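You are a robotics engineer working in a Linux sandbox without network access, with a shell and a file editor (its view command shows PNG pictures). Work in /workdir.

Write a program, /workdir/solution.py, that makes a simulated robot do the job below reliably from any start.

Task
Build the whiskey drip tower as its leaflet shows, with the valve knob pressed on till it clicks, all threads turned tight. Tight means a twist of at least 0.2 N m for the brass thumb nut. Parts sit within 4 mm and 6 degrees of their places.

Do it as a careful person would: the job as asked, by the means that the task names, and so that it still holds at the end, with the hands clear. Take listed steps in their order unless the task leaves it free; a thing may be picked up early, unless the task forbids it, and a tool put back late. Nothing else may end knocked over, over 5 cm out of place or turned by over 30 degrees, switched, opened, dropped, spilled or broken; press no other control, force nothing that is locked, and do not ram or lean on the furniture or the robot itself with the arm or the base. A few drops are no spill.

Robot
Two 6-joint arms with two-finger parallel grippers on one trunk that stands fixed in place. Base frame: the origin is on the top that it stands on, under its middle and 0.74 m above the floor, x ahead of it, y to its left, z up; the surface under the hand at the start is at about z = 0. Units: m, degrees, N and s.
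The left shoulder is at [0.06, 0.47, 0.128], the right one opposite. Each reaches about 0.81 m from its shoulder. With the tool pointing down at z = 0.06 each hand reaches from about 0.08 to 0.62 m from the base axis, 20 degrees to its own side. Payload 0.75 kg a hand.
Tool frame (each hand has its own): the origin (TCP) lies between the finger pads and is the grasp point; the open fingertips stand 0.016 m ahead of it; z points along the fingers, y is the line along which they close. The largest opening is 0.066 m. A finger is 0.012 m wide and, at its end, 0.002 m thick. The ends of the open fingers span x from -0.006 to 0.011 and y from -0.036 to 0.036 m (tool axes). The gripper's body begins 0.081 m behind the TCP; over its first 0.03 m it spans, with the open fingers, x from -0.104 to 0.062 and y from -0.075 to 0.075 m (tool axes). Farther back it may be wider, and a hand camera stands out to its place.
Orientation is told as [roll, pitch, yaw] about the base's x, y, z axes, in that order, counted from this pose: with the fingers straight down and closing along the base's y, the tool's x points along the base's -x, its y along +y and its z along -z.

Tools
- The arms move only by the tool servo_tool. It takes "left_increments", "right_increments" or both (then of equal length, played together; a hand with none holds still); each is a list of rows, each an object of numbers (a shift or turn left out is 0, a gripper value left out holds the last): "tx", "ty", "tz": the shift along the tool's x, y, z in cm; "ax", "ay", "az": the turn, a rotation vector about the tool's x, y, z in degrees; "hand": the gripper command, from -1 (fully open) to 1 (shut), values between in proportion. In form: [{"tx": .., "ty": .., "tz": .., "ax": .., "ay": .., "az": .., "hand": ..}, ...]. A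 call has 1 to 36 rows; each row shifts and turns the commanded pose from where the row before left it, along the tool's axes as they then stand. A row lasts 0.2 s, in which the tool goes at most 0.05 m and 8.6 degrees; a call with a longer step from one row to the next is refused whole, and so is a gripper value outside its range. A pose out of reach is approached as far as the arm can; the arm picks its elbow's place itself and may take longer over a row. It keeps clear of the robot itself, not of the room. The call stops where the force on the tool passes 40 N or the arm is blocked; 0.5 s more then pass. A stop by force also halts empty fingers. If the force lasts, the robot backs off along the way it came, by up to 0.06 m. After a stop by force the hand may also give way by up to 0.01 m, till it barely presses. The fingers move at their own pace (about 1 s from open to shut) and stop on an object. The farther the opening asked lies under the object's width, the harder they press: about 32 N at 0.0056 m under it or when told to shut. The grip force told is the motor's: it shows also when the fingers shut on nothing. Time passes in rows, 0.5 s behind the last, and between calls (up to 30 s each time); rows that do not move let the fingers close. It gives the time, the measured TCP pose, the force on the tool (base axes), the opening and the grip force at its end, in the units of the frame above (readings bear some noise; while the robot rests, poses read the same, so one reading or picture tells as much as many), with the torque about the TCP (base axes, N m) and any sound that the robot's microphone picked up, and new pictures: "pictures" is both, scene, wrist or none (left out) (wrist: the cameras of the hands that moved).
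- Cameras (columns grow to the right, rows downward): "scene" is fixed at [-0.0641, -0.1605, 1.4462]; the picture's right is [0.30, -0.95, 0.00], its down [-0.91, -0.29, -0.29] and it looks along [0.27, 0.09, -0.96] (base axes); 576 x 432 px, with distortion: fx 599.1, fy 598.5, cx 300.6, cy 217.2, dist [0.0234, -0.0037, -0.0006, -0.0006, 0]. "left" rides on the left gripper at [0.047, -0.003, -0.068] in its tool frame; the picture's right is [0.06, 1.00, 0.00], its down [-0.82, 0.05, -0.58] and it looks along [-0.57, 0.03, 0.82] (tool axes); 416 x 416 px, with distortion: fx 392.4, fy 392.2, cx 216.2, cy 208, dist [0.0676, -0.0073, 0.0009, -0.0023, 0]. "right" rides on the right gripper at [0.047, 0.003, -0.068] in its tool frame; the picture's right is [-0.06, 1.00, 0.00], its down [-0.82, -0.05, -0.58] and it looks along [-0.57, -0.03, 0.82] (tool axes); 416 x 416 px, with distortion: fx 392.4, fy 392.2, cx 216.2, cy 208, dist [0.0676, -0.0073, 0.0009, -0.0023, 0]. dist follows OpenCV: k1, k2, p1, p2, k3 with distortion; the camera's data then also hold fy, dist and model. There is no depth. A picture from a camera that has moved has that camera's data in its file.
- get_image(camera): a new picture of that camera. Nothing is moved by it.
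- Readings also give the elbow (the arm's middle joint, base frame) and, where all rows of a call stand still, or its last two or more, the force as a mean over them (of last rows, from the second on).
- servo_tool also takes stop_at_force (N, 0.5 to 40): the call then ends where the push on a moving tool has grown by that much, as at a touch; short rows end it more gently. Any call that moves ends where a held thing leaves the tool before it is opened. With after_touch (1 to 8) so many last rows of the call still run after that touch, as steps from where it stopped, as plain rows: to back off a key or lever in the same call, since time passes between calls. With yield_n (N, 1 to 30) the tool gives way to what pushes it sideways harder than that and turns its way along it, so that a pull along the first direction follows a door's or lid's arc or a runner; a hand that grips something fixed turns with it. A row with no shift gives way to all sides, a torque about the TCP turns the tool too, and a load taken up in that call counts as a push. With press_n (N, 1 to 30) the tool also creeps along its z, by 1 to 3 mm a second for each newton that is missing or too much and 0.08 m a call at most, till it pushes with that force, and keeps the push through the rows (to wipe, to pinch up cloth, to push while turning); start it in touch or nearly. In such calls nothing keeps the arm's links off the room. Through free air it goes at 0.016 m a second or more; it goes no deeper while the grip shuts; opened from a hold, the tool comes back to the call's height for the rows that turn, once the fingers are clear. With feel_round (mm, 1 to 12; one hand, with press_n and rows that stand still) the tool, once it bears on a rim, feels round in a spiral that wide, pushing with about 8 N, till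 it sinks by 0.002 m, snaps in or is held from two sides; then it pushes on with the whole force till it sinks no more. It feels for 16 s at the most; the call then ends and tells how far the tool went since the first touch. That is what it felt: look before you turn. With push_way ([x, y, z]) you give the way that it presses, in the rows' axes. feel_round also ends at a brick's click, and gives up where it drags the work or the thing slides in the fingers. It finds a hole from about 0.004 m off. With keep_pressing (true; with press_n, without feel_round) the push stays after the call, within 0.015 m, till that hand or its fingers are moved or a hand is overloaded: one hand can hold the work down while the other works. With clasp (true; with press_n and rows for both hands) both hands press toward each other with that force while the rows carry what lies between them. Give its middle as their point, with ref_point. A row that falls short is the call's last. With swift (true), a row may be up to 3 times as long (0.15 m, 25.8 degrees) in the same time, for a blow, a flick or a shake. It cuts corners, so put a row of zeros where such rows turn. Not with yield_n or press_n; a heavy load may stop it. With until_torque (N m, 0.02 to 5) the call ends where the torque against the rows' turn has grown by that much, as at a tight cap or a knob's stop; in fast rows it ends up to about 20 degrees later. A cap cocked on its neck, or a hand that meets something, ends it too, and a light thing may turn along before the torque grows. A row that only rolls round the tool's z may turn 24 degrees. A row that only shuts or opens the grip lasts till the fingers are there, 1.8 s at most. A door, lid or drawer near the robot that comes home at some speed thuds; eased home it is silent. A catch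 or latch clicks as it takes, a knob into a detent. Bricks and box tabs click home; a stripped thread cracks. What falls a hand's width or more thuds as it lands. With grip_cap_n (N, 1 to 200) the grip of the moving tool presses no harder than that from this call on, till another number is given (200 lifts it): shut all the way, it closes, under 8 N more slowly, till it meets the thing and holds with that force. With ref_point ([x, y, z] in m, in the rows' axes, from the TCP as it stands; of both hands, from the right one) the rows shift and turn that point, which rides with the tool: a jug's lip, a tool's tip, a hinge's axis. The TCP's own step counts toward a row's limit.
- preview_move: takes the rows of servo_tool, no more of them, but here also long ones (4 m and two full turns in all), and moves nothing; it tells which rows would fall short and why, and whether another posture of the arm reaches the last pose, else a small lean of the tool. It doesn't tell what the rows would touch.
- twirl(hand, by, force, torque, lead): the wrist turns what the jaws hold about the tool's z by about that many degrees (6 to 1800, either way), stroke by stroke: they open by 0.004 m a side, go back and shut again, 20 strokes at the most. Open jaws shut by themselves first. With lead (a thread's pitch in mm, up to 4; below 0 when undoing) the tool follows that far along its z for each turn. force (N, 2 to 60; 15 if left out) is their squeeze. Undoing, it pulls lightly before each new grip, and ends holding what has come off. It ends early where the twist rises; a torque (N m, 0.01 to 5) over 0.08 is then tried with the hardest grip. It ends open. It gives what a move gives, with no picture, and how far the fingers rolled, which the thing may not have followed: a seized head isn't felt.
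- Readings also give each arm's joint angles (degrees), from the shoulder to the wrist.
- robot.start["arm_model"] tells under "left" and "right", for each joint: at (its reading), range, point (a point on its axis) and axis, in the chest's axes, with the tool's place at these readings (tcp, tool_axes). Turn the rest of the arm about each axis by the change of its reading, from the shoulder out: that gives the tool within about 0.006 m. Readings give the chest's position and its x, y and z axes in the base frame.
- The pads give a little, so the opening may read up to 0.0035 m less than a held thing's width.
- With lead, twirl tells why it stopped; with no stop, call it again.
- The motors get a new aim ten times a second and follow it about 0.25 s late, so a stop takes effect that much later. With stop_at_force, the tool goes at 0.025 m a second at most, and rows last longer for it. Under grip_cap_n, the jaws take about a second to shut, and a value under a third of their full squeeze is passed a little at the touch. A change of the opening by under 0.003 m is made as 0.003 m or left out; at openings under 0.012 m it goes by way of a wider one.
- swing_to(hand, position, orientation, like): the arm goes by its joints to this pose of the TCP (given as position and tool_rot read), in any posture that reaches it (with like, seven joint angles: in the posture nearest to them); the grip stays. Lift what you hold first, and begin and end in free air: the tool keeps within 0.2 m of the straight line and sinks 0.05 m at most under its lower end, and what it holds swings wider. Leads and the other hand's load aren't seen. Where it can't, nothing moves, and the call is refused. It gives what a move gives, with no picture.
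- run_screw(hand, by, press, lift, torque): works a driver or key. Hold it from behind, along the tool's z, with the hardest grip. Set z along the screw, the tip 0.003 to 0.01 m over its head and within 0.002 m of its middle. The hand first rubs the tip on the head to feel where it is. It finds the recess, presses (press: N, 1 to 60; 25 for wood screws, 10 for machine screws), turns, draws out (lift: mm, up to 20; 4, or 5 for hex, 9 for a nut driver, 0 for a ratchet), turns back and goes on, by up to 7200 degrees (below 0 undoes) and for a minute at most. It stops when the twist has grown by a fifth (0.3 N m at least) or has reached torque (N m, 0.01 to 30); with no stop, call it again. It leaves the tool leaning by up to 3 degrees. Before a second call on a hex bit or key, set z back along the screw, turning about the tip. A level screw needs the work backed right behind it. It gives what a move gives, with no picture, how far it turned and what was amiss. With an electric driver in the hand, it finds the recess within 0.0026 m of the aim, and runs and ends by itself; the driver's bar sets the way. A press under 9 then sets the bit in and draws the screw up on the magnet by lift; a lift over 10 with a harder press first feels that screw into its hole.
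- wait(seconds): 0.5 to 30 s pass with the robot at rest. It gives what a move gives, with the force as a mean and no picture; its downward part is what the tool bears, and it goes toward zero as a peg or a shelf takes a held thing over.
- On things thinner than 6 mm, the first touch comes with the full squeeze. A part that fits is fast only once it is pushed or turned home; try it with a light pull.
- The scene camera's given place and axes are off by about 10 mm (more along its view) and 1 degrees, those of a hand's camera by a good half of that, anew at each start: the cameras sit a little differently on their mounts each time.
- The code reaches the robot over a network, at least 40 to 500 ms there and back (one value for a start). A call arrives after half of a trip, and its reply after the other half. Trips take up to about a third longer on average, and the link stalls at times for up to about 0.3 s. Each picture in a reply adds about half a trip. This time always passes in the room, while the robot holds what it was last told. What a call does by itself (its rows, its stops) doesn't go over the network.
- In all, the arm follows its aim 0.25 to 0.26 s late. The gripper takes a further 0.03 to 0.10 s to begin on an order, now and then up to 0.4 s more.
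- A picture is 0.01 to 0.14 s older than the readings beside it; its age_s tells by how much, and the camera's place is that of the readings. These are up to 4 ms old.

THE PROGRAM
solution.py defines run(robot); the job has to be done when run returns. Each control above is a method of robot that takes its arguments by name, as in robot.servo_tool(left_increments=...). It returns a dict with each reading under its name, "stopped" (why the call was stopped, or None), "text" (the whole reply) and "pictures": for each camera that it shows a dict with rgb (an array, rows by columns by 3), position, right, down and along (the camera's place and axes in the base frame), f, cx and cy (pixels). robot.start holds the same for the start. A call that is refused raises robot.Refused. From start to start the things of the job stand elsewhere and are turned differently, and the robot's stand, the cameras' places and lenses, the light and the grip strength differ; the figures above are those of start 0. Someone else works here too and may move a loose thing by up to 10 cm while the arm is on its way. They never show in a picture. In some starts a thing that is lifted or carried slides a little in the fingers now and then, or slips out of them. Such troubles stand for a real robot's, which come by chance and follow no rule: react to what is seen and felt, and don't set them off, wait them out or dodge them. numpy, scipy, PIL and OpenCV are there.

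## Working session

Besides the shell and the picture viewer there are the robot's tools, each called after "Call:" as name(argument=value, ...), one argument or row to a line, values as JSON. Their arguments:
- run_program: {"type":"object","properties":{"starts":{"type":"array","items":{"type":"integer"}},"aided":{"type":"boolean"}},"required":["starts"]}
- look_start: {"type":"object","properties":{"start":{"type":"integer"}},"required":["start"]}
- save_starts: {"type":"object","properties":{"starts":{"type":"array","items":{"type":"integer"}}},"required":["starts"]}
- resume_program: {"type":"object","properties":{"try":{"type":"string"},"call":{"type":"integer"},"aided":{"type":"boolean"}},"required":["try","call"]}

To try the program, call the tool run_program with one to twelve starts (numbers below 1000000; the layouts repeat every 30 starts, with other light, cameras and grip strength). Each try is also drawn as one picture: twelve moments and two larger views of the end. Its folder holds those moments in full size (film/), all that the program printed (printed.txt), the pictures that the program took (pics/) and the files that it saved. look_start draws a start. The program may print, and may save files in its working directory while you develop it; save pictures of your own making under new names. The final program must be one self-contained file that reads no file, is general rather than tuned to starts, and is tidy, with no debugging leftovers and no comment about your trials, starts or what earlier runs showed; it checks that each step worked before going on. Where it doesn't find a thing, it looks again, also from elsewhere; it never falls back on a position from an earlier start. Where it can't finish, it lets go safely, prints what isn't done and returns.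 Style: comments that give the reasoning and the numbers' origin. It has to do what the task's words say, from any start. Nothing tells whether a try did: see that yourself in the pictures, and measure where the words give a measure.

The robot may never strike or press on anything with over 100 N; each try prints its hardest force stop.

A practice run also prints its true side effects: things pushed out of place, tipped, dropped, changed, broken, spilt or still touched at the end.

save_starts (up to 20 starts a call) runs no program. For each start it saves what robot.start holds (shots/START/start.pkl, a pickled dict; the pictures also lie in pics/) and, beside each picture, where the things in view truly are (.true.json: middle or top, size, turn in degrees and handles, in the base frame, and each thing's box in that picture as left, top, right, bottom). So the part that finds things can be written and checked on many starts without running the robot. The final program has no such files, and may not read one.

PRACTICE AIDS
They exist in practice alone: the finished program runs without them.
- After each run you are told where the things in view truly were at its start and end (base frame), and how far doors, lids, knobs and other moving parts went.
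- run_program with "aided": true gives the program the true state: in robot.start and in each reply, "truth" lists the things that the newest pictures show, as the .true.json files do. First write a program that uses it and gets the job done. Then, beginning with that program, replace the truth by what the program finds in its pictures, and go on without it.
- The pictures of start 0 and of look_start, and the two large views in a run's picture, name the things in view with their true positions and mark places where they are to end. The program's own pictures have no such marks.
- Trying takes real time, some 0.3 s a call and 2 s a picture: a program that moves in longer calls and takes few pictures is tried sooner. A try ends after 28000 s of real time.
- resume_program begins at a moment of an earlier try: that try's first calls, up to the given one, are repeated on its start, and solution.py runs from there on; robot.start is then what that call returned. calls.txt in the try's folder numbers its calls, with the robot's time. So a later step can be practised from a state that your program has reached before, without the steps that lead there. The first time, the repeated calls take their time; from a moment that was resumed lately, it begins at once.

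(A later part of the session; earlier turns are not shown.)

```bash
cd /workdir; cat src/m_plan.py src/n_act.py
```

```text
# ---------------------------------------------------------------- choosing a grasp

class Grasp:
    """A way to hold a part: the pads close on `width` at `point` (part's axes, mm), `ahead` of the TCP."""

    def __init__(self, point, heading, lean, width, ahead, cost, play):
        self.tool = frame(np.array(point) * MM, leaning(heading * DEG, lean * DEG)) @ frame((0, 0, -ahead * MM))
        self.width, self.lean, self.cost = width * MM, lean, cost
        self.opening = min(OPEN, self.width + play * MM)


def grasps(*grips, steepest=80, plays=(15,)):
    """Grasps at all leans for grips given as (point, heading, width, ahead, cost); the fingers open `plays` wider."""
    leans = [side * lean for lean in (8, 16, 24, 31, 38, 44, 50, 57, 64, 72, 80) for side in (1, -1) if lean <= steepest]
    return [Grasp(point, heading, lean, width, ahead, cost + ((abs(lean) - 45) / 35) ** 2 + (15 - play) / 6, play)
            for point, heading, width, ahead, cost in grips for lean in leans for play in plays]


def across(width, height, ahead, cost=0.0):
    return (0, 0, height), 0, width, ahead, cost


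# Squat parts go between the very fingertips, whose lowest corner is then about 8 mm under the given height.
# A deck is taken by the web between its big hole and an edge.
GRASPS = {
    FLASK: grasps(across(29.6, 63, 10), across(56, 24, 9, 1)),
    SHORT: grasps(across(16, 76, 6), across(16, 62, 6, 0.2), across(16, 46, 6, 0.6), across(16, 62, 12.5, 2)),
    LONG: grasps(across(16, 96, 6), across(16, 80, 6), across(16, 62, 6, 0.2), across(16, 46, 6, 0.6),
                 across(16, 72, 12.5, 2)),
    DECK: grasps(*[(point, heading + back, width, 13, 0) for back in (0, 180) for point, heading, width in (
        ((0, -39.3, 7), 0, 29.4), ((0, 46.8, 7), 0, 44.4), ((46.3, 0, 7), 90, 43.4), ((-46.3, 0, 7), 90, 43.4))],
        steepest=50),
    JAR: grasps(across(58, 61, 9), across(58, 48, 8, 0.2)),
    FILTER: grasps(across(12, 69, 9), across(12, 58, 8, 0.3), across(12, 58, 12, 1.5), across(12, 42, 11, 2)),
    BASKET: grasps(across(49.4, 49.5, 11)),
    SPREADER: grasps(across(24, 13.5, 12), plays=(15, 8)),
    NUT: grasps(across(25.6, 10.5, 11), across(25.6, 15, 12, 1.5), plays=(15, 8)),
    TANK: grasps(across(58, 72, 9), across(58, 58, 8, 0.2)),
    VALVE: grasps(across(12, 77, 10)),
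    LID: grasps(across(58, 16.5, 12)),
    KNOB: grasps(across(22, 10.5, 11), across(22, 15, 12, 1.5), plays=(15, 8)),
}
SPINS = turn_pose(np.arange(0, 360, 7.5) * DEG)


def tools_at(pose, shape, choices):
    """Tool poses (grasps x turns) for a part at a pose; a round part may be taken from any side."""
    if shape.round and tilt_of(pose) > 5 * DEG:
        # The turns count from the one that has the fingers closing level.
        pose = pose @ turn_pose(math.atan2(pose[2, 1], pose[2, 0]))
    return pose @ (SPINS if shape.round else SPINS[:1]) @ np.array([grasp.tool for grasp in choices])[:, None]


def course_cost(room, arm, courses, openings, without, cost=None):
    """The worst crowding over several stacks of tool poses (grasps x turns), skipping what is ruled out already."""
    joints = [arm.joints_for(tools) for tools in courses]
    cost = np.zeros(joints[0].shape[:-1]) if cost is None else cost.copy()
    for before, after in zip(joints[:1] + joints, joints):
        cost[~arm.in_range(after) | (abs(after - before).max(-1) > 70 * DEG)] = np.inf
    for postures in joints:
        for opening in np.unique(openings):
            left = np.isfinite(cost) & (openings == opening)[:, None]
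            if left.any():
                cost[left] = np.maximum(cost[left], room.crowding(arm, postures[left], opening, without))
    return cost


class Place:
    """Where a load is put: its pose, how far over that it comes near something, and how far it is left to fall."""

    def __init__(self, pose, entry=0.0, fall=0.0, final=False):
        self.pose, self.entry, self.fall, self.final = pose, entry, fall, final


class Plan:
    def __init__(self, cost=np.inf, part=None, arm=None, grasp=None, place=None):
        self.cost, self.part, self.arm, self.grasp, self.place = cost, part, arm, grasp, place


def cheapest(plans):
    return min(plans, key=lambda plan: plan.cost, default=Plan())


LIFT = 0.04         # takes a part out of a stand or holder, and over the small parts around it
RUN_IN = 0.045      # the straight last piece of the way to a grasp


class Planner(Bench):
    def lift_for(self, part, pose):
        """How far a part is taken straight up; one that is caught on the tower goes up until it is off it."""
        stem = [each.pose[2, 3] + each.shape.height for each in self.room.known()
                if each.fitted and distances(carry(pose, [(0, 0, 0), *part.shape.bores * (1, 1, 0)]), each.shape.solids(
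                    each.pose)).min() < 0]
        return max([LIFT] + [top + 0.015 - pose[2, 3] for top in stem])

    def pick_costs(self, arm, part, pose, choices):
        tools = tools_at(pose, part.shape, choices)
        courses = [tools, tools @ frame((0, 0, -0.02)), tools @ frame((0, 0, -RUN_IN))]
        openings = np.array([grasp.opening for grasp in choices])
        cost = course_cost(self.room, arm, courses, openings, [part])
        courses = [raised(tools, share * self.lift_for(part, pose)) for share in (0, 0.5, 1)]
        return tools, course_cost(self.room, arm, courses, openings, [part], cost)

    def place_costs(self, arm, part, place, choices):
        tools = tools_at(place.pose, part.shape, choices)
        widths = np.array([grasp.width for grasp in choices])
        cost = course_cost(self.room, arm, [raised(tools, place.fall)], np.minimum(widths + 8 * MM, OPEN), [part])
        top = place.entry + 0.026
        heights = np.linspace(place.fall, top, 2 + int((top - place.fall) / 0.015))
        return tools, course_cost(self.room, arm, [raised(tools, height) for height in heights], widths, [part], cost)

    def free_places(self, part, count=7):
        """Roomy spots, well apart, where a part can be put down for a while; a pointed one goes into a ring stand."""
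        others = [each for each in self.room.parts if each is not part and not each.astray]
        places = []
        if part.shape in (JAR, TANK):
            places = [Place(raised(stand.pose, 1 * MM), 0.022) for stand in others if stand.shape is STAND and all(
                length((each.middle - stand.middle)[:2]) > 0.057 for each in others if each.shape.round and each is not stand)]
        spots = np.array([(x, y, 0) for x in np.arange(0.1, 0.6, 0.02) for y in np.arange(-0.45, 0.46, 0.02)])
        trays = [block(tray.pose, (-0.15, -0.15, -1), (0.15, 0.15, 1)) for tray in others if tray.shape is TRAY]
        off_trays = distances(spots, trays)
        spots[off_trays < 0, 2] = TRAY_TOP
        solids = self.room.fixed[1:] + self.room.pegs + [solid for each in others if each.shape is not TRAY
                                        for solid in each.shape.solids(each.pose)]
        room = distances(spots + np.array([0.012, 0.06])[:, None, None] * UP, solids).min(0) - part.shape.radius
        worth = np.minimum(room, 0.07) - 0.05 * length(spots - (0.28, 0, 0))
        worth[(room < 0.015) | ((off_trays > -0.6 * part.shape.radius) & (off_trays < part.shape.radius + 0.012))] = -1
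        while len(places) < count and worth.max() > -1:
            spot = spots[worth.argmax()]
            worth[length(spots - spot) < 0.1] = -1
            yaws = [0] if part.shape.round else yaw_of(self.foot.pose) + np.arange(4) * math.pi / 2
            places += [Place(frame(spot, turn(2, yaw))) for yaw in yaws]
        return places

    def plan_with(self, part, place, picks, endings):
        choices = GRASPS[part.shape]
        costs = {arm: picks[arm] + endings[arm] + [grasp.cost for grasp in choices] for arm in self.arms}
        return cheapest(Plan(cost.min(), part, arm, choices[cost.argmin()], place) for arm, cost in costs.items())

    def choose(self, step):
        """The best first move toward a step: to the seat, or to a spot from which the part can be taken better."""
        loose = [part for part in self.room.parts if part.shape is step.shape and not part.fitted]
        choices = GRASPS[step.shape]

        def picks(part, pose):
            return {arm: self.pick_costs(arm, part, pose, choices)[1].min(1) for arm in self.arms}

        def endings(place):
            return {arm: self.place_costs(arm, loose[0], place, choices)[1].min(1) for arm in self.arms}

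        starts, spots, best = {part: picks(part, part.pose) for part in loose}, None, Plan()
        # Letting a part slide down the last piece counts against a plan, as does putting it down in between.
        for fall, penalty in ((0, 0), (0.012, 2), (0.03, 5), (0.06, 9), (0.1, 14)):
            if fall > step.entry - 0.01 and fall or best.cost < penalty + 2:
                break
            seat = Place(self.seat_of(step), step.clear, fall, final=True)
            ending = {arm: cost + penalty for arm, cost in endings(seat).items()}
            best = cheapest([best] + [self.plan_with(part, seat, starts[part], ending) for part in loose])
            if best.cost > min(cost.min() for cost in ending.values()) + 4:
                spots = spots or [(spot, picks(loose[0], spot.pose), endings(spot)) for spot in self.free_places(loose[0])]
                for spot, again, setting in spots:
                    onward = self.plan_with(loose[0], seat, again, ending).cost + 1
                    best = cheapest([best] + [self.plan_with(part, spot, starts[part], {
                        arm: cost + onward for arm, cost in setting.items()}) for part in loose])
        if not np.isfinite(best.cost):
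            raise NoWay("no grasp suits the %s" % step.shape.name)
        return best

    def seat_of(self, step):
        return self.foot.pose @ frame(step.spot)

    def best_tool(self, arm, place):
        """The tool's pose and its cost with the load, as it is held, at a place."""
        held = copy.copy(arm.grasp)
        held.tool = inverse(arm.hold)
        tools, cost = self.place_costs(arm, arm.load, place, [held])
        return tools[0, cost.argmin()], cost.min()


# ---------------------------------------------------------------- taking and fitting parts

HOVER = 12 * MM     # how far over the first possible touch a part is lined up


class Step:
    """Where a part goes: on or into `onto`, at `spot` (mm, the foot's axes), first meeting it with its underside at
    the height `entry`, and being in the open above the height `clear`."""

    def __init__(self, shape, onto, spot, height, entry, clear=None):
        self.shape, self.onto, self.spot = shape, onto, np.array([*spot, height]) * MM
        self.entry, self.clear = (entry - height) * MM, ((clear or entry) - height) * MM


def seen_well(guess, share=0.66):
    """A part that is there shows about three quarters of its edges, and one of glass under half; asks a share of that."""
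    return guess.score > share * (0.45 if guess.shape.glassy else 0.76)


class Fitter(Planner):
    def __init__(self, robot):
        super().__init__(robot)
        self.placed = {}    # for each step, the part that was put there

    def fitted(self, shape):
        """The highest part of a shape in the tower."""
        return max((part for part in self.room.parts if part.shape is shape and part.fitted),
                   key=lambda part: part.pose[2, 3])

    def hiding(self, *shown):
        """What may stand between a camera and the given parts."""
        solids = [solid for part in self.room.known() if part not in shown and not part.shape.glassy
                  for solid in part.shape.solids(part.pose)]
        return solids + [solid for arm in self.arms if arm.load for solid in arm_solids(arm, arm.joints)[:6]]

    def refit(self, part, views, shift):
        """Takes a part's pose from pictures; it has to show in the newest one."""
        hiding = self.hiding(part)
        guess = fit([Guess(part.shape, part.pose, shift, 5 * DEG, hiding=hiding)], views)[0]
        newest = fit([Guess(part.shape, guess.pose, 0.7 * MM, DEG, hiding=hiding)], views[-1:], (1.2, 0.8))[0]
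        say('   refit', (guess.pose[:3, 3] - part.pose[:3, 3]) / MM, 'z %.1f' % (guess.pose[2, 3] / MM), 'tilt %.1f' % (tilt_of(guess.pose) / DEG), 'score %.2f %.2f' % (guess.score, newest.score)) #D
        shot('refit', views, [guess]) #D
        if not seen_well(newest, 0.48):
            part.astray = True
            raise Trouble("the %s is not where it was" % part.shape.name)
        part.pose = settled(part.shape, guess.pose)

    def pick(self, plan):
        arm, part, grasp = plan.arm, plan.part, plan.grasp

        def best_tool():
            tools, cost = self.pick_costs(arm, part, part.pose, [grasp])
            if not np.isfinite(cost.min()):
                raise NoWay("the grasp chosen does not suit the %s as it lies" % part.shape.name)
            return tools[0, cost.argmin()]

        # The first look is from some 45 degrees off the one that the hand will have just before it takes the part.
        sight = (best_tool() @ arm.mount)[:3, 2]
        arm.grip(OPEN)
        first = self.look_at(arm, part.middle, (0.18, 0.24) if part.shape.round else (0.26, 0.32), (40, 55, 75),
                             without=[part], prefer=lambda _, sights: 3 * (sights @ sight - 0.7) ** 2)
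        views = [first] if first else []
        if views:
            self.refit(part, views, 2 * MM)
        relative = inverse(part.pose) @ best_tool()
        arm.grip(grasp.opening)
        self.room.travel(arm, arm.joints_for(part.pose @ relative @ frame((0, 0, -RUN_IN))))
        self.refit(part, views + [arm.look()], 2 * MM)
        tool = part.pose @ relative
        arm.arrive(tool @ frame((0, 0, -0.028)), tool[:3, 2])
        # From here until it is in the hand, a trouble may well have pushed the part.
        part.astray = True
        arm.go_on(tool, stop_at_force=25)
        if length(arm.tool[:3, 3] - tool[:3, 3]) > 3.5 * MM:
            arm.arrive(tool, tool[:3, 2], 1.2 * MM)
        arm.grip(0)
        say('   gripped %.1f' % (arm.width / MM), arm.link.reading[arm.name + '_grip_force'], (arm.tool[:3, 3] - tool[:3, 3]) / MM) #D
        # The pads bring the part to their middle, and square to them.
        middle = carry(inverse(relative), (0, 0, 0.01))
        slide = (carry(inverse(arm.tool) @ part.pose, middle) - carry(inverse(relative), middle)) * (1, 0, 1)
        arm.load, arm.grasp, arm.hold = part, grasp, frame(slide) @ inverse(relative)
        part.astray = False
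        if not arm.holding:
            raise Trouble("the fingers did not close on the %s as they should" % part.shape.name)
        if part.shape is DECK and 0.015 < part.pose[2, 3] < 0.025:
            self.room.pegs.append(block(part.pose, DECK.plate[0] - 0.02 * UP, DECK.plate[1] - 0.012 * UP))
        arm.glide(raised(arm.tool, self.lift_for(part, part.pose)))

    def find_load(self, arm, own, others=()):
        """Finds how the load sits, and tells whether it shows well; it may have slid along the pads and swung
        about their axis. The hand's own picture tells little of a swing, so that is left to the other hand's."""
        grip = own.tool @ frame((0, 0, 0.01))

        def tried(swing, shift, twist, blur):
            pose = grip @ frame(rotation=turn(1, swing)) @ inverse(grip) @ own.tool @ arm.hold
            return fit([Guess(arm.load.shape, pose, (shift, 0.8 * MM, shift), (DEG, twist, DEG), own.tool[:3, :3],
                              self.hiding(arm.load) if others else (), (grip[:3, 3], 1))],
                       [own, *others], blur, [0] + [2 * MM] * len(others))[0]

        # The load is taken to have moved far only if that fits clearly better.
        best = tried(0, 1 * MM, 2 * DEG if others else 0.4 * DEG, (0, 3, 1.5, 0.8))
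        kept = best.score
        for swings in ([0], np.arange(-75, 76, 10) * DEG) if others else ([0],):
            for swing in swings:
                guess = tried(swing, 3 * MM, 5 * DEG if others else 0.4 * DEG, (0, 6, 3, 1.5, 0.8))
                if guess.score > max(best.score, kept + 0.06) and seen_well(guess, 0.5):
                    best = guess
            if seen_well(best, 0.8):
                break
        change = inverse(own.tool) @ best.pose @ inverse(arm.hold) #D
        say('   in hand', carry(change, (0, 0, 0.01)) / MM - (0, 0, 10), rotation_vector(change[:3, :3]) / DEG, 'score %.2f %.2f' % (kept, best.score), len(others)) #D
        shot('hand', fit.views, [best], grip[:3, 3]) #D
        if seen_well(best, 0.4):
            arm.hold = inverse(own.tool) @ best.pose
        return seen_well(best, 0.6)

    def in_hand(self, arm, closely=False):
        """Checks the load in the hand's own picture and, if asked to or if that leaves a doubt, from the side."""
        if not arm.holding:
            raise Trouble("the %s has left the hand" % arm.load.shape.name)
        if closely or not self.find_load(arm, arm.look()):
            other = self.other(arm)
            others = self.watch(other, carry(arm.tool @ arm.hold, arm.load.shape.middle), [arm.load], (0.2, 0.25))
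            self.park(other)
            self.find_load(arm, arm.look(), others)

    def tool_over(self, arm, seat, near):
        """The tool's pose with its load at `seat`; a round load is turned so that the tool stands about as in `near`."""
        if arm.load.shape.round:
            wanted = (inverse(seat) @ near)[:3, 1]
            got = inverse(arm.hold)[:3, 1]
            seat = seat @ turn_pose(math.atan2(wanted[1], wanted[0]) - math.atan2(got[1], got[0]))
        return seat @ inverse(arm.hold)

    def bring(self, arm, place, closely=False):
        """Carries the load to above a place; gives the tool's pose with it there."""
        for last in (False, True):
            near, cost = self.best_tool(arm, place)
            if not np.isfinite(cost):
                raise NoWay("the %s cannot be put there as it is held" % arm.load.shape.name)
            above = raised(near, place.entry + 0.026)
            if not last or length(above[:3, 3] - arm.tool[:3, 3]) > 0.02:
                self.room.travel(arm, arm.joints_for(above))
            if not last:
                self.in_hand(arm, closely)
        return near

    def measure(self, arm, step):
        """Finds the load and what it goes onto in the same pictures.

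        Gives the seat as this arm finds it, or None if the load is not in the hand as was thought.
        """
        onto, load, other = self.fitted(step.onto), arm.load, self.other(arm)
        for last in (False, True):
            seat = self.seat_of(step)
            point = seat[:3, 3] + step.clear * UP
            others = self.watch(other, point + 0.008 * UP, [load], (0.16, 0.2, 0.25) if load.shape.round else (0.22, 0.28))
            own = arm.look()
            held = Guess(load.shape, own.tool @ arm.hold, 1.5 * MM, 2 * DEG, hiding=self.hiding(load))
            cover = [] if load.shape.glassy else load.shape.solids(held.pose)
            target = Guess(onto.shape, onto.pose, (1.5 * MM, 1.5 * MM, 0.8 * MM), (0.2 * DEG, 0.2 * DEG, 0.5 * DEG),
                           hiding=self.hiding(onto) + cover, focus=(point, 0.045 if load.shape.round else 0.1))
            fit([held, target], [own] + others, slack=[0] + [2 * MM] * len(others))
            found = target.pose @ inverse(onto.pose) @ seat
            shift = carry(found, step.clear * UP) - point
            say('   measure: load-entry', (held.pose[:3, 3] - point - shift) / MM, 'tilt', held.pose[:2, 2] / DEG, 'seat moved', shift / MM, 'scores %.2f %.2f' % (held.score, target.score), [round(yaw_of(v.pose[:, [2, 0, 1]]) / DEG) for v in [own] + others], '' if load.shape.round else 'yaw %.2f' % (wrap(yaw_of(held.pose) - yaw_of(found)) / DEG)) #D
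            shot('measure', fit.views, [held, target], point) #D
            if seen_well(held, 0.6):
                arm.hold = inverse(own.tool) @ held.pose
            else:
                self.find_load(arm, own, others)
            if last or seen_well(target, 0.5) and length(shift[:2]) < 2.8 * MM:
                break
            self.find_tower(other)
        self.park(other)
        if not seen_well(target, 0.4) and onto is not self.foot:
            onto.fitted, onto.astray = False, True
            raise Trouble("the %s does not show in its place" % onto.shape.name)
        if not seen_well(held, 0.6):
            return None
        # What it goes onto may lean a little, but the load is offered upright.
        return frame(seat[:3, 3] + shift, turn(2, yaw_of(found))) if seen_well(target, 0.4) else seat

    def height_over(self, arm, seat):
        return (arm.tool @ arm.hold)[2, 3] - seat[2, 3]

    def thread(self, arm, step, place):
        """Lines the load up over its place and starts it on; gives the seat as this arm finds it."""
        for tries in range(4):
            near = self.bring(arm, place)
            arm.arrive(raised(self.tool_over(arm, place.pose, near), step.clear + HOVER), -UP, 1.5 * MM)
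            seat = self.measure(arm, step)
            if seat is None:
                continue
            place.pose, goal = seat, self.tool_over(arm, seat, near)
            if step.clear > step.entry:
                arm.glide(raised(goal, step.clear + HOVER))
            arm.arrive(raised(goal, step.entry + 4 * MM), -UP)
            arm.go_on(raised(goal, max(step.entry - 9 * MM, 0)), 0.003)
            # Feeling round can drag the tower along, so it is kept for when plain pushing has failed twice.
            pushes = [{"force": 4}, {"force": 8}] + [{"force": 6, "feel_round": 3}] * (tries > 0)
            while (missed := self.height_over(arm, seat) > step.entry - 3 * MM) and pushes:
                arm.press(-UP, rows=3, **pushes.pop(0))
            if not missed:
                return seat
            self.lift_off(arm, step)
        raise Trouble("the %s does not go on" % step.shape.name)

    def lift_off(self, arm, step):
        """Takes a load straight up until it is in the open."""
        arm.glide(raised(arm.tool, max(step.clear + 0.02 - self.height_over(arm, self.seat_of(step)), 0.01)))

    def lower(self, arm, seat, fall):
        """Takes a started load down to `fall` over its seat, in pieces, so that a jam is noticed before it is forced;
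        tells whether it got there."""
        def left():
            return self.height_over(arm, seat) - fall

        # A rod guides its load. The valve rod gives way to the lid instead, whose plug has still to find the tank.
        unguided = arm.load.shape is LID
        pushes = [{"force": 6, "feel_round": 2}] * 2 if unguided else [{"force": force} for force in (4, 4, 7, 7, 10)]
        while pushes and (before := left()) > (5 * MM if fall or unguided else 9 * MM):
            arm.go_on(raised(arm.goal, -min(before - 2 * MM, 0.006 if unguided else 0.015)), mending=unguided)
            if left() > max(before - 3 * MM, 5 * MM):
                arm.press(-UP, rows=2, **pushes.pop(0))
                if left() > before - 4 * MM:
                    self.in_hand(arm)
        for force in () if fall else (4, 8):
            arm.press(-UP, force)
            if left() < 2.5 * MM:
                break
        say('   lowered to %.1f' % (left() / MM)) #D
        return left() < (6 * MM if fall else 3.5 * MM)

    def withdraw(self, arm):
        """Takes an empty hand away from what is between or next to its fingers, in straight pieces, into the open."""
        for _ in range(4):
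            tool = arm.tool
            back = -unit(tool[:3, 2] * (1, 1, 0))
            goals = [frame(0.04 * unit(way)) @ tool for way in (-tool[:3, 2], UP, UP - tool[:3, 2], back, back + 0.3 * UP)]
            gaps = [self.room.gaps(arm, arm.joints_for(between(tool, goal, 5 * MM, DEG)[1:])) for goal in goals]
            best = np.argmax([gap.min() + 0.1 * gap.mean() for gap in gaps])
            if gaps[best][-1] < self.room.gaps(arm, arm.joints) or gaps[best].min() < -0.5:
                return
            arm.glide(goals[best], 0.012)
            if gaps[best][-1] > 0.018:
                return

    def clear_away(self):
        for arm in self.arms:
            if self.room.gaps(arm, arm.joints) < 0.015:
                self.withdraw(arm)
            self.park(arm)

    def release(self, arm):
        """Opens the fingers so that they are as far from the load as from anything else."""
        part, plays = arm.load, np.array([8, 13, 18, 26]) * MM
        part.pose = arm.tool @ arm.hold
        openings = np.minimum(arm.grasp.width + plays, OPEN)
        room = [min(self.room.gaps(arm, arm.joints, opening=opening, without=[part]), (opening - arm.grasp.width) / 2)
                + 0.05 * opening for opening in openings]
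        arm.grip(openings[np.argmax(room)] if part.shape.round else openings[1])
        arm.load = None
        return part

    def put_down(self, arm, place):
        # A slender part topples unless it is truly upright, which only a view from the side tells.
        near = self.bring(arm, place, arm.load.shape.height > 3 * arm.load.shape.radius)
        goal = self.tool_over(arm, place.pose, near)
        arm.arrive(raised(goal, place.entry + 6 * MM), -UP, 1.2 * MM)
        arm.go_on(raised(goal, 1 * MM))
        arm.press(-UP, 2)
        part = self.release(arm)
        self.withdraw(arm)
        self.refit(part, [arm.look()], 2 * MM)

    def inspect(self, step, part, arm, seat=None):
        """Whether pictures show a part on its seat, to 3 mm and 4 degrees; if so it counts as fitted.

        If the arm has just measured the seat, one picture from where it stands may do.
        """
        views = [arm.look()] if seat is not None else []
        for closely in (False, True) if views else (True,):
            if closely:
                seat = self.seat_of(step)
                views += self.watch(arm, carry(seat, part.shape.height * UP), [part], (0.16, 0.22, 0.28), (20, 35, 55))
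            guess = fit([Guess(part.shape, seat, 2 * MM, 2 * DEG, hiding=self.hiding(part))], views)[0]
            off = carry(guess.pose, part.shape.middle) - carry(seat, part.shape.middle)
            say('   inspect', off / MM, 'tilt %.1f score %.2f' % (tilt_of(guess.pose) / DEG, guess.score)) #D
            shot('inspect', views, [guess]) #D
            # At the right height and upright, a part can only be on its seat, so sideways it is allowed the error
            # of the tower's own place as well.
            if seen_well(guess) and length(off * ((0.5, 0.5, 1) if closely else 1)) < 3 * MM and tilt_of(guess.pose) < 4 * DEG:
                part.pose, part.fitted, part.astray = self.seat_of(step), True, False
                self.placed[step] = part
                return True
        return False
```

```bash
cd /workdir; cat src/o_turn.py src/p_job.py; cat dev.py; cat ck.py
```

```text
# ---------------------------------------------------------------- turning the nuts

# The hands cannot point straight down over the nuts, so they lean and swing about the rod instead of rolling.
TURNING = grasps(across(25.6, 14, 8), steepest=57, plays=(11,))
THREAD_START = 7 * MM       # how far over the deck a nut rests before its thread has taken
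NEARLY_DOWN = 1.6 * MM      # a nut that is down reads 0.5 to 1 mm over the deck; a turn takes it 1.25 mm
# The task asks for 0.2 N m. Past its seat a nut's twist grows by 0.01 N m a degree, until the pads slip at about 0.3.
TIGHT = 0.22


class Turner(Fitter):
    def plan_strokes(self, nut):
        """The arm, the grasp, the first turn and the angle of the longest free stroke about a nut."""
        best = (-np.inf, None)
        turns = np.arange(len(SPINS))
        deck_top = self.fitted(DECK).pose[2, 3] + DECK.height
        for arm in self.arms:
            tools = tools_at(frame((*nut.pose[:2, 3], deck_top)), NUT, TURNING)
            cost = course_cost(self.room, arm, [tools, raised(tools, THREAD_START + 0.006)],
                               np.array([grasp.opening for grasp in TURNING]), [nut])
            joints = arm.joints_for(tools)
            cost[~(abs(joints - np.roll(joints, 1, 1)).max(-1) < 22 * DEG)] = np.inf
            run_in = course_cost(self.room, arm, [tools @ frame((0, 0, -RUN_IN))], np.full(len(TURNING), OPEN), [nut])
            for count in range(4, 18):
                runs = (turns[:, None] - np.arange(count)) % len(turns)
                worth = math.log(count) - 0.35 * np.maximum(cost[:, runs].max(-1), run_in)
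                grasp, first = np.unravel_index(worth.argmax(), worth.shape)
                if worth.max() > best[0]:
                    best = (worth.max(), (arm, TURNING[grasp], SPINS[first], (count - 1) * yaw_of(SPINS[1])))
        if best[1] is None:
            raise NoWay("no hand can turn the nut")
        return best[1]

    def see_nut(self, arm, nut):
        """Takes a nut's place from a picture; gives how high it stands over the deck."""
        deck, hiding = self.fitted(DECK), self.hiding(nut)
        guess = Guess(NUT, nut.pose, 1.5 * MM, DEG, hiding=hiding)
        under = Guess(DECK, deck.pose, 1.5 * MM, 0.2 * DEG, hiding=NUT.solids(nut.pose), focus=(nut.middle, 0.06))
        fit([guess, under], [arm.look()])
        gap = carry(inverse(under.pose), guess.pose[:3, 3])[2] - DECK.height
        say('   nut', (guess.pose[:3, 3] - nut.pose[:3, 3]) / MM, 'z %.1f gap %.1f' % (guess.pose[2, 3] / MM, gap / MM), '%.2f %.2f' % (guess.score, under.score)) #D
        shot('nut', fit.views, [guess, under]) #D
        if not seen_well(guess, 0.55):
            raise Trouble("the nut does not show on its rod")
        nut.pose = frame(guess.pose[:3, 3])
        return gap

    def tighten(self, nut):
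        """Runs a nut down its rod, stroke by stroke, until three readings have shown it tight."""
        self.clear_away()
        arm, grasp, first, span = self.plan_strokes(nut)
        say('   strokes', arm.name, grasp.lean, 'span %.0f' % (span / DEG)) #D

        def tools(angles):
            return nut.pose @ first @ turn_pose(-angles) @ grasp.tool

        def swing(start, end, trim, **options):
            # Eased in and out, so that the hand does not jerk the tower.
            share = np.r_[0, np.cumsum([0.4, 0.8] + [1] * int(abs(end - start) / (7 * DEG) - 1.4) + [0.8, 0.4])]
            arm.go_through(tools(start + (end - start) * share / share[-1]), trim, **options)
            friction.append(abs(arm.twist_about(nut.middle)))
            say('      swing', (arm.goal[:3, 3] - arm.tool[:3, 3]) / MM, 'w %.1f twist %.2f' % (arm.width / MM, arm.twist_about(nut.middle)), arm.force) #D

        arm.grip(grasp.opening)
        self.room.travel(arm, arm.joints_for(tools(0) @ frame((0, 0, -RUN_IN))))
        self.see_nut(arm, nut)
        arm.arrive(tools(0) @ frame((0, 0, -0.028)), tools(0)[:3, 2])
        arm.go_on(tools(0))
        # Two strokes with open fingers show how the arm strays at either end, and the twist of its own friction.
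        near = far = arm.better_trim()
        friction, tight, turned, felt = [], 0, 0, 0
        for _ in range(2):
            swing(0, span, far)
            far = arm.better_trim()
            swing(span, 0, near)
            near = arm.better_trim()
        while turned < 9 * 2 * math.pi and felt < 2 * 2 * math.pi:
            gap = self.see_nut(arm, nut)
            if length((tools(0) - arm.tool)[:3, 3]) > 3 * MM:
                before = arm.trim
                arm.arrive(tools(0), tools(0)[:3, 2], 1.2 * MM)
                near, far = arm.trim, far + arm.trim - before
            arm.grip(0)
            if not -4.5 * MM < arm.width - grasp.width < 2 * MM:
                raise Trouble("the fingers did not close on the nut")
            if gap > NEARLY_DOWN and not tight:
                swing(0, span, far, until_torque=TIGHT)
                angle, far = span, arm.better_trim()
            else:
                # Pads that slip walk off the nut and drag the tower, so the last turn is felt out in small steps.
                angle = twist = 0
                began = (arm.goal - arm.tool)[:3, 3]
                while angle < span - 6 * DEG and tight < 3 and length(((arm.goal - arm.tool)[:3, 3] - began)[:2]) < 2.5 * MM:
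                    angles = angle + np.linspace(0, 3 if twist > 0.07 else 6, 3) * DEG
                    angle = angles[-1]
                    arm.go_through(tools(angles), near + (far - near) * angle / span)
                    twist = arm.twist_about(nut.middle) - np.median(friction)
                    tight += twist > TIGHT
                    say('      feel %.0f %.2f w %.1f' % (angle / DEG, twist, arm.width / MM), (arm.goal - arm.tool)[:3, 3] / MM) #D
                felt += angle
            turned += angle
            arm.grip(grasp.opening)
            if tight == 3:
                gap = self.see_nut(arm, nut)
                self.withdraw(arm)
                if gap > NEARLY_DOWN:
                    break
                return
            swing(angle, 0, near)
            near = arm.better_trim()
        raise Trouble("the nut does not come down tight")


# ---------------------------------------------------------------- the job

# The leaflet's order. Heights follow from the parts' forms, counted from the table.
STEPS = ([Step(FLASK, FOOT, (0, 0), 18, 24)] + [Step(SHORT, FOOT, rod, 18, 250) for rod in ROD_PLACES]
         + [Step(DECK, FOOT, (0, 0), 106, 250), Step(JAR, DECK, (0, 0), 92, 114), Step(FILTER, JAR, (0, 0), 118, 162),
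            Step(BASKET, FILTER, (0, 0), 122, 196), Step(SPREADER, FILTER, (0, 0), 178, 196)]
         + [Step(LONG, FOOT, rod, 114, 250) for rod in ROD_PLACES] + [Step(DECK, FOOT, (0, 0), 222, 250)]
         + [Step(NUT, FOOT, rod, 237, 250) for rod in ROD_PLACES]
         + [Step(TANK, DECK, (0, 0), 208, 230), Step(VALVE, TANK, (0, 0), 223, 232, 290),
            Step(LID, TANK, (0, 0), 283, 314), Step(KNOB, VALVE, (0, 0), 304, 314)])
TRIES = 6       # at one step, before the job is given up


class Builder(Turner):
    def __init__(self, robot):
        super().__init__(robot)
        self.secured = set()    # the steps whose nut is tight, or whose knob has clicked

    def is_done(self, step):
        return (step in self.placed and self.placed[step].fitted
                and (step in self.secured or step.shape not in (NUT, KNOB)))

    def next_step(self):
        return next((step for step in STEPS if not self.is_done(step)), None)

    def over_tower(self, pose):
        return length((pose[:3, 3] - self.foot.pose[:3, 3])[:2]) < 0.085

    def empty_hands(self, step):
        """After a trouble: puts down what is still held, and takes both hands away."""
        self.link.call("wait", seconds=1)
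        for arm in sorted(self.arms, key=lambda arm: arm.load is not None):
            arm.stay()
            if arm.holding and not (arm.load.shape is KNOB and self.link.clicked):
                if self.over_tower(arm.tool @ arm.hold) and self.height_over(arm, self.seat_of(step)) < step.clear + 0.01:
                    self.lift_off(arm, step)
                self.put_down(arm, min(self.free_places(arm.load), key=lambda place: self.best_tool(arm, place)[1]))
            elif arm.load:
                part, pose = arm.load, arm.tool @ arm.hold
                part.pose = self.seat_of(step) if self.over_tower(pose) else frame(pose[:3, 3] * (1, 1, 0))
                part.astray, arm.load = True, None
                arm.grip(min(OPEN, arm.grasp.width + 0.008))
            elif arm.width < OPEN - 2 * MM and self.link.reading[arm.name + "_grip_force"] > 5:
                arm.grip(min(OPEN, arm.width + 0.01))
            if arm.tool[2, 3] < 0.15 or self.room.gaps(arm, arm.joints) < 0.015:
                self.withdraw(arm)
            self.park(arm)

    def recover(self, part, step):
        """Finds a part that has gone astray: on its seat, caught on the way there, or lying about."""
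        found, keep_out = [], []
        if part.shape is step.shape and self.over_tower(part.pose):
            arm, seat = self.nearer_arm(part.middle), self.seat_of(step)
            keep_out = [drum(seat, part.shape.radius + 0.01, 0, step.clear + part.shape.height)]
            self.room.unseen = keep_out
            try:
                self.find_tower(arm)
                if self.inspect(step, part, arm):
                    return
                seat = self.seat_of(step)
                views = self.watch(arm, carry(seat, (step.clear + part.shape.height) / 2 * UP), [part], (0.3, 0.36))
                self.park(arm)
            finally:
                self.room.unseen = []
            heights = np.arange(0, step.clear + 0.004, 0.004)
            found = find_parts([part.shape], views, seat[:3, 3] + heights[:, None] * UP,
                               [each for each in self.room.known() if each.shape is part.shape])
        found = found or self.search(part.shape, part.middle, keep_out)
        self.room.parts.remove(part)
        self.take_in(found)

    def attempt(self, step):
        for part in [part for part in self.room.parts if part.astray]:
            self.recover(part, step)
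        for _ in range(3):
            if step in self.placed and self.placed[step].fitted:
                break
            if all(part.fitted for part in self.room.parts if part.shape is step.shape):
                self.take_in(self.search(step.shape))
            self.clear_away()
            plan = self.choose(step)
            say('  plan', plan.arm.name, 'lean', plan.grasp.lean, 'w', plan.grasp.width / MM, 'cost %.1f' % plan.cost, 'fall', plan.place.fall, 'from', plan.part.pose[:3, 3] / MM, '' if plan.place.final else ('RELAY', plan.place.pose[:3, 3] / MM)) #D
            self.link.clicked = False
            self.pick(plan)
            if plan.place.final:
                self.install(plan.arm, step, plan.place)
            else:
                self.put_down(plan.arm, plan.place)
        if step not in self.placed or not self.placed[step].fitted:
            raise Trouble("the %s cannot be taken as it has to be" % step.shape.name)
        if step.shape is NUT:
            self.tighten(self.placed[step])
        if step.shape is KNOB and not self.link.clicked:
            self.placed.pop(step).fitted = False
            raise Trouble("the knob sits on its stem but has not clicked")
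        self.secured.add(step)

    def press_home(self, arm, seat):
        """Pushes the started knob down harder and harder, until it clicks; a push fit takes up to 25 N."""
        for force in range(4, 34, 4):
            if self.link.clicked:
                break
            arm.bear_down(force, carry(arm.tool @ arm.hold, KNOB.middle))
            say('      bear', force, ((arm.tool @ arm.hold)[:3, 3] - seat[:3, 3]) / MM, 'tilt %.1f' % (tilt_of(arm.tool @ arm.hold) / DEG), 'F', arm.force, self.link.reading[arm.name + '_moment']) #D
        arm.bear_down(0, seat[:3, 3])
        say('      eased', ((arm.tool @ arm.hold)[:3, 3] - seat[:3, 3]) / MM, 'F', arm.force) #D

    def install(self, arm, step, place):
        for last in (False, True):
            seat = self.thread(arm, step, place)
            if step.shape is KNOB:
                self.press_home(arm, seat)
                break
            # A part that jams a second time is let go, since it may well drop into place by itself.
            if self.lower(arm, seat, place.fall) or last:
                break
            self.lift_off(arm, step)
        part = self.release(arm)
        part.pose = seat
        self.withdraw(arm)
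        part.astray = True
        if not self.inspect(step, part, arm, seat):
            raise Trouble("the %s is not on its seat" % part.shape.name)

    def build(self):
        """Works at the first step that is not done, until all are or one has failed too often."""
        failures, troubled = dict.fromkeys(STEPS, 0), None
        while step := self.next_step():
            say('STEP', STEPS.index(step), step.shape.name, 't=%.0f' % self.link.reading['t']) #D
            if STEPS.index(step) >= LAST: return #D
            try:
                if troubled:
                    self.empty_hands(troubled)
                    troubled = None
                self.attempt(step)
                keep(self, 'done%d' % STEPS.index(step)) #D
            except Trouble as trouble:
                say('  TROUBLE', trouble) #D
                keep(self, 'trouble') #D
                troubled = troubled or step
                failures[step] += 1
                if failures[step] == TRIES:
                    raise

    def stand_back(self):
        """Leaves both hands empty and clear, as far as that can still be done."""
        for _ in range(3):
            try:
                return self.empty_hands(self.next_step() or STEPS[-1])
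            except Trouble as trouble:
                print("While letting go:", trouble)


def run(robot):
    builder = Builder(robot)
    try:
        builder.survey()
        builder.build()
    except Trouble as trouble:
        print("Giving up:", trouble)
    builder.stand_back()
    left = [step.shape.name for step in STEPS if not builder.is_done(step)]
    print("Not done: " + ", ".join(left) if left else "The drip tower is built.")
import pickle,sys,time,os,glob
_f=open('log.txt','w')
def say(*a): print(*a,file=_f,flush=True)
np.set_printoptions(precision=2,suppress=True,linewidth=220)
def extra(r): return ' | '.join(l for l in r['text'].split('\n') if not l.startswith(('t:','left','right','chest','stops so')))[:400]
def note(r):
    if r.get('stopped') or extra(r): say('      !! t=%.0f'%r['t'],r.get('stopped') or '',extra(r))
T0=time.time();VIEWS=[];_n=[0]
def vplain(v): return dict({k:x for k,x in v.__dict__.items() if k in('focal','centre','size','rgb','joints','opening','tool','pose')},name=v.arm.name,told=v.arm.told_mount,cal=(v.arm.offset,v.arm.base,v.arm.mount))
def vdump(v,tag=''): VIEWS.append((v,tag))
def vsave():
    if VIEWS: pickle.dump([dict(vplain(v),tag=t) for v,t in VIEWS],open('views.pkl','wb'))
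def shot(tag,views,guesses,point=None):
    _n[0]+=1;ims=[];os.makedirs('dbg',exist_ok=True)
    for v in views:
        im=cv2.resize(v.rgb[...,::-1],None,fx=2,fy=2,interpolation=cv2.INTER_CUBIC)
        for g,col in zip(guesses,((0,255,0),(255,0,255),(255,255,0))):
            p,_,d=g.shape.edges(carry(inverse(g.pose),v.eye));p=carry(g.pose,p[d])
            if g.focus: p=p[length(p-g.focus[0])<g.focus[1]]
            uv=v.project(p)
            for x,y in uv[v.clear_at(uv)]: cv2.circle(im,(int(2*x+1),int(2*y+1)),1,col,-1)
        c=np.clip(2*v.project(carry(guesses[0].pose,guesses[0].shape.middle) if point is None else point),250,582)
        ims.append(cv2.getRectSubPix(im,(500,500),tuple(map(float,c))))
    if ims: cv2.imwrite('dbg/%03d_%s.jpg'%(_n[0],tag),np.hstack(ims))
    say('      [%d]'%_n[0])
    pickle.dump(([vplain(v) for v in views],[(g.shape.name,g.pose) for g in guesses]),open('dbg/%03d.pkl'%_n[0],'wb'))
SHAPES={s.name:s for s in globals().values() if isinstance(s,Shape)}
class _P(pickle.Pickler):
    def persistent_id(self,o): return o.name if isinstance(o,Shape) else STEPS.index(o) if isinstance(o,Step) else 'LINK' if isinstance(o,Link) else None
def keep(b,tag,**extra):
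    t=b.link.reading['t'];_P(open('ck_%s_%.1f.pkl'%(tag,t),'wb')).dump((b,extra));tag=='hover' or say('== keep',tag,t,'cpu %.0f real %.0f'%(time.process_time(),time.time()-T0))
def restore(robot,file=None):
    link=Link(robot);s=os.getcwd().split('_start')[-1]
    class U(pickle.Unpickler):
        def persistent_load(self,k): return link if k=='LINK' else STEPS[k] if isinstance(k,int) else SHAPES[k]
        def find_class(self,m,n): return globals()[n] if n in globals() and m.startswith('<') else super().find_class(m,n)
    dt=lambda x:round(abs(float(x.split('_')[-1][:-4])-robot.start['t']),1)
    f=[x for x in glob.glob('../*_start%s/ck_*.pkl'%s) if dt(x)<4];f=sorted(x for x in f if dt(x)==min(map(dt,f)));say('t',robot.start['t'])
    f=[file] if file else [x for x in f if 'trouble' not in x] or f
    if f:
        say('restore',f[-1]);b,x=U(open(f[-1],'rb')).load()
        if not hasattr(b.room,'pegs'): b.room.pegs=[b.room.fixed.pop()]
        if not hasattr(b,'placed'):
            del b.step
            b.marks=[];b.secured=set();b.placed={};V=[]
            for st in STEPS:
                for p in b.room.parts:
                    if p.fitted and p.shape is st.shape and length(p.pose[:3,3]-b.seat_of(st)[:3,3])<.01: b.placed[st]=p
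            for d in pickle.load(open(os.path.dirname(f[-1])+'/views.pkl','rb')):
                v=View.__new__(View);v.__dict__.update(d);v.arm=b.arms[d['name']=='right'];V.append(v)
            b.learn_slab(V)
        return b,x
TRACK=[]
def track(a):
    r=a.link.reading;TRACK.append((r['t'],a.name,a.aim.copy(),a.joints,a.force,np.array(r[a.name+'_moment']),a.load.shape.name if a.load else None))
LAST=20
def run(robot):
    import types
    m=sys.modules.setdefault(__name__,types.ModuleType(__name__));m.__dict__.update({k:v for k,v in globals().items() if isinstance(v,type)})
    try: run1(robot)
    except Exception:
        import traceback;say(traceback.format_exc())
    vsave();pickle.dump(TRACK,open('track.pkl','wb'));say('END t=%.0f real %.0f'%(TRACK[-1][0] if TRACK else 0,time.time()-T0))
from off import *
import __main__
class FakeLink:
    reading={}
def ck(run,tag,i=-1):
    f=sorted(glob.glob('/workdir/runs/%s/ck_%s_*'%(run,tag)),key=lambda f:float(f.split('_')[-1][:-4]))[i]
    class U(pickle.Unpickler):
        def persistent_load(self,k): return FakeLink() if k=='LINK' else STEPS[k] if isinstance(k,int) else SHAPES[k]
        def find_class(self,m,n): return getattr(sys.modules['off'],n) if m.startswith('<') else super().find_class(m,n)
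    Arm.joints=property(lambda s:s.aim);Arm.width=property(lambda s:s.opening)
    return U(open(f,'rb')).load()
```

```bash
cd /workdir; ls runs | tail -14; for d in runs/040*; do echo $d $(grep '== keep' $d/log.txt | tail -1) calls $(wc -l < $d/calls.txt) pics $(ls $d/pics | grep -c png) $(grep END $d/log.txt); done; grep '== keep' runs/040_start62/log.txt | head -30
```

```text
038_start6
039_start6
040_start60
040_start61
040_start62
040_start63
040_start64
040_start65
040_start67
040_start68
040_start69
040_start70
040_start73
040_start77
runs/040_start60 == keep trouble 1501.7 cpu 120 real 1608 calls 722 pics 251 END t=1502 real 1613
runs/040_start61 == keep trouble 1826.8 cpu 92 real 2280 calls 942 pics 192 END t=1813 real 2281
runs/040_start62 == keep trouble 5243.6 cpu 128 real 11257 calls 2303 pics 470 END t=5272 real 11336
runs/040_start63 == keep trouble 1417.3 cpu 83 real 1684 calls 733 pics 173 END t=1446 real 1716
runs/040_start64 == keep trouble 789.7 cpu 83 real 1039 calls 392 pics 95 END t=772 real 1041
runs/040_start65 == keep trouble 1929.1 cpu 79 real 2349 calls 853 pics 184 END t=1913 real 2350
runs/040_start67 == keep trouble 3030.6 cpu 144 real 5118 calls 1443 pics 273 END t=2973 real 5125
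runs/040_start68 == keep trouble 4218.0 cpu 229 real 7835 calls 2024 pics 396 END t=4131 real 7850
runs/040_start69 == keep trouble 2242.5 cpu 148 real 2288 calls 1248 pics 492 END t=2242 real 2291
runs/040_start70 == keep trouble 887.1 cpu 88 real 1023 calls 437 pics 114 END t=855 real 1027
runs/040_start73 == keep trouble 1652.3 cpu 87 real 2031 calls 868 pics 192 END t=1639 real 2032
runs/040_start77 == keep trouble 757.0 cpu 46 real 865 calls 351 pics 88 END t=749 real 871
== keep done 246.7 cpu 33 real 344
== keep done0 359.9 cpu 35 real 457
== keep done1 466.4 cpu 39 real 567
== keep done2 563.1 cpu 41 real 683
== keep done3 667.9 cpu 44 real 796
== keep done4 758.6 cpu 45 real 905
== keep trouble 900.3 cpu 51 real 1082
== keep done5 1038.0 cpu 55 real 1208
== keep done6 1119.0 cpu 57 real 1289
== keep trouble 1136.0 cpu 58 real 1302
== keep trouble 1317.5 cpu 65 real 1454
== keep done7 1455.0 cpu 67 real 1613
== keep done8 1531.5 cpu 69 real 1702
== keep done9 1641.0 cpu 72 real 1843
== keep done10 1731.7 cpu 75 real 1955
== keep done11 1821.3 cpu 78 real 2073
== keep done12 1938.9 cpu 80 real 2208
== keep trouble 2368.4 cpu 85 real 3314
== keep done13 2431.3 cpu 85 real 3454
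== keep done14 2893.1 cpu 91 real 4417
== keep done15 3394.4 cpu 94 real 5574
== keep done16 3477.6 cpu 96 real 5657
== keep done17 3557.9 cpu 97 real 5750
== keep done18 3681.7 cpu 99 real 5955
== keep trouble 4002.7 cpu 103 real 6986
== keep trouble 4312.2 cpu 109 real 8047
== keep trouble 4615.5 cpu 115 real 9137
== keep trouble 4642.1 cpu 115 real 9194
== keep trouble 4951.0 cpu 122 real 10193
== keep trouble 5243.6 cpu 128 real 11257
```

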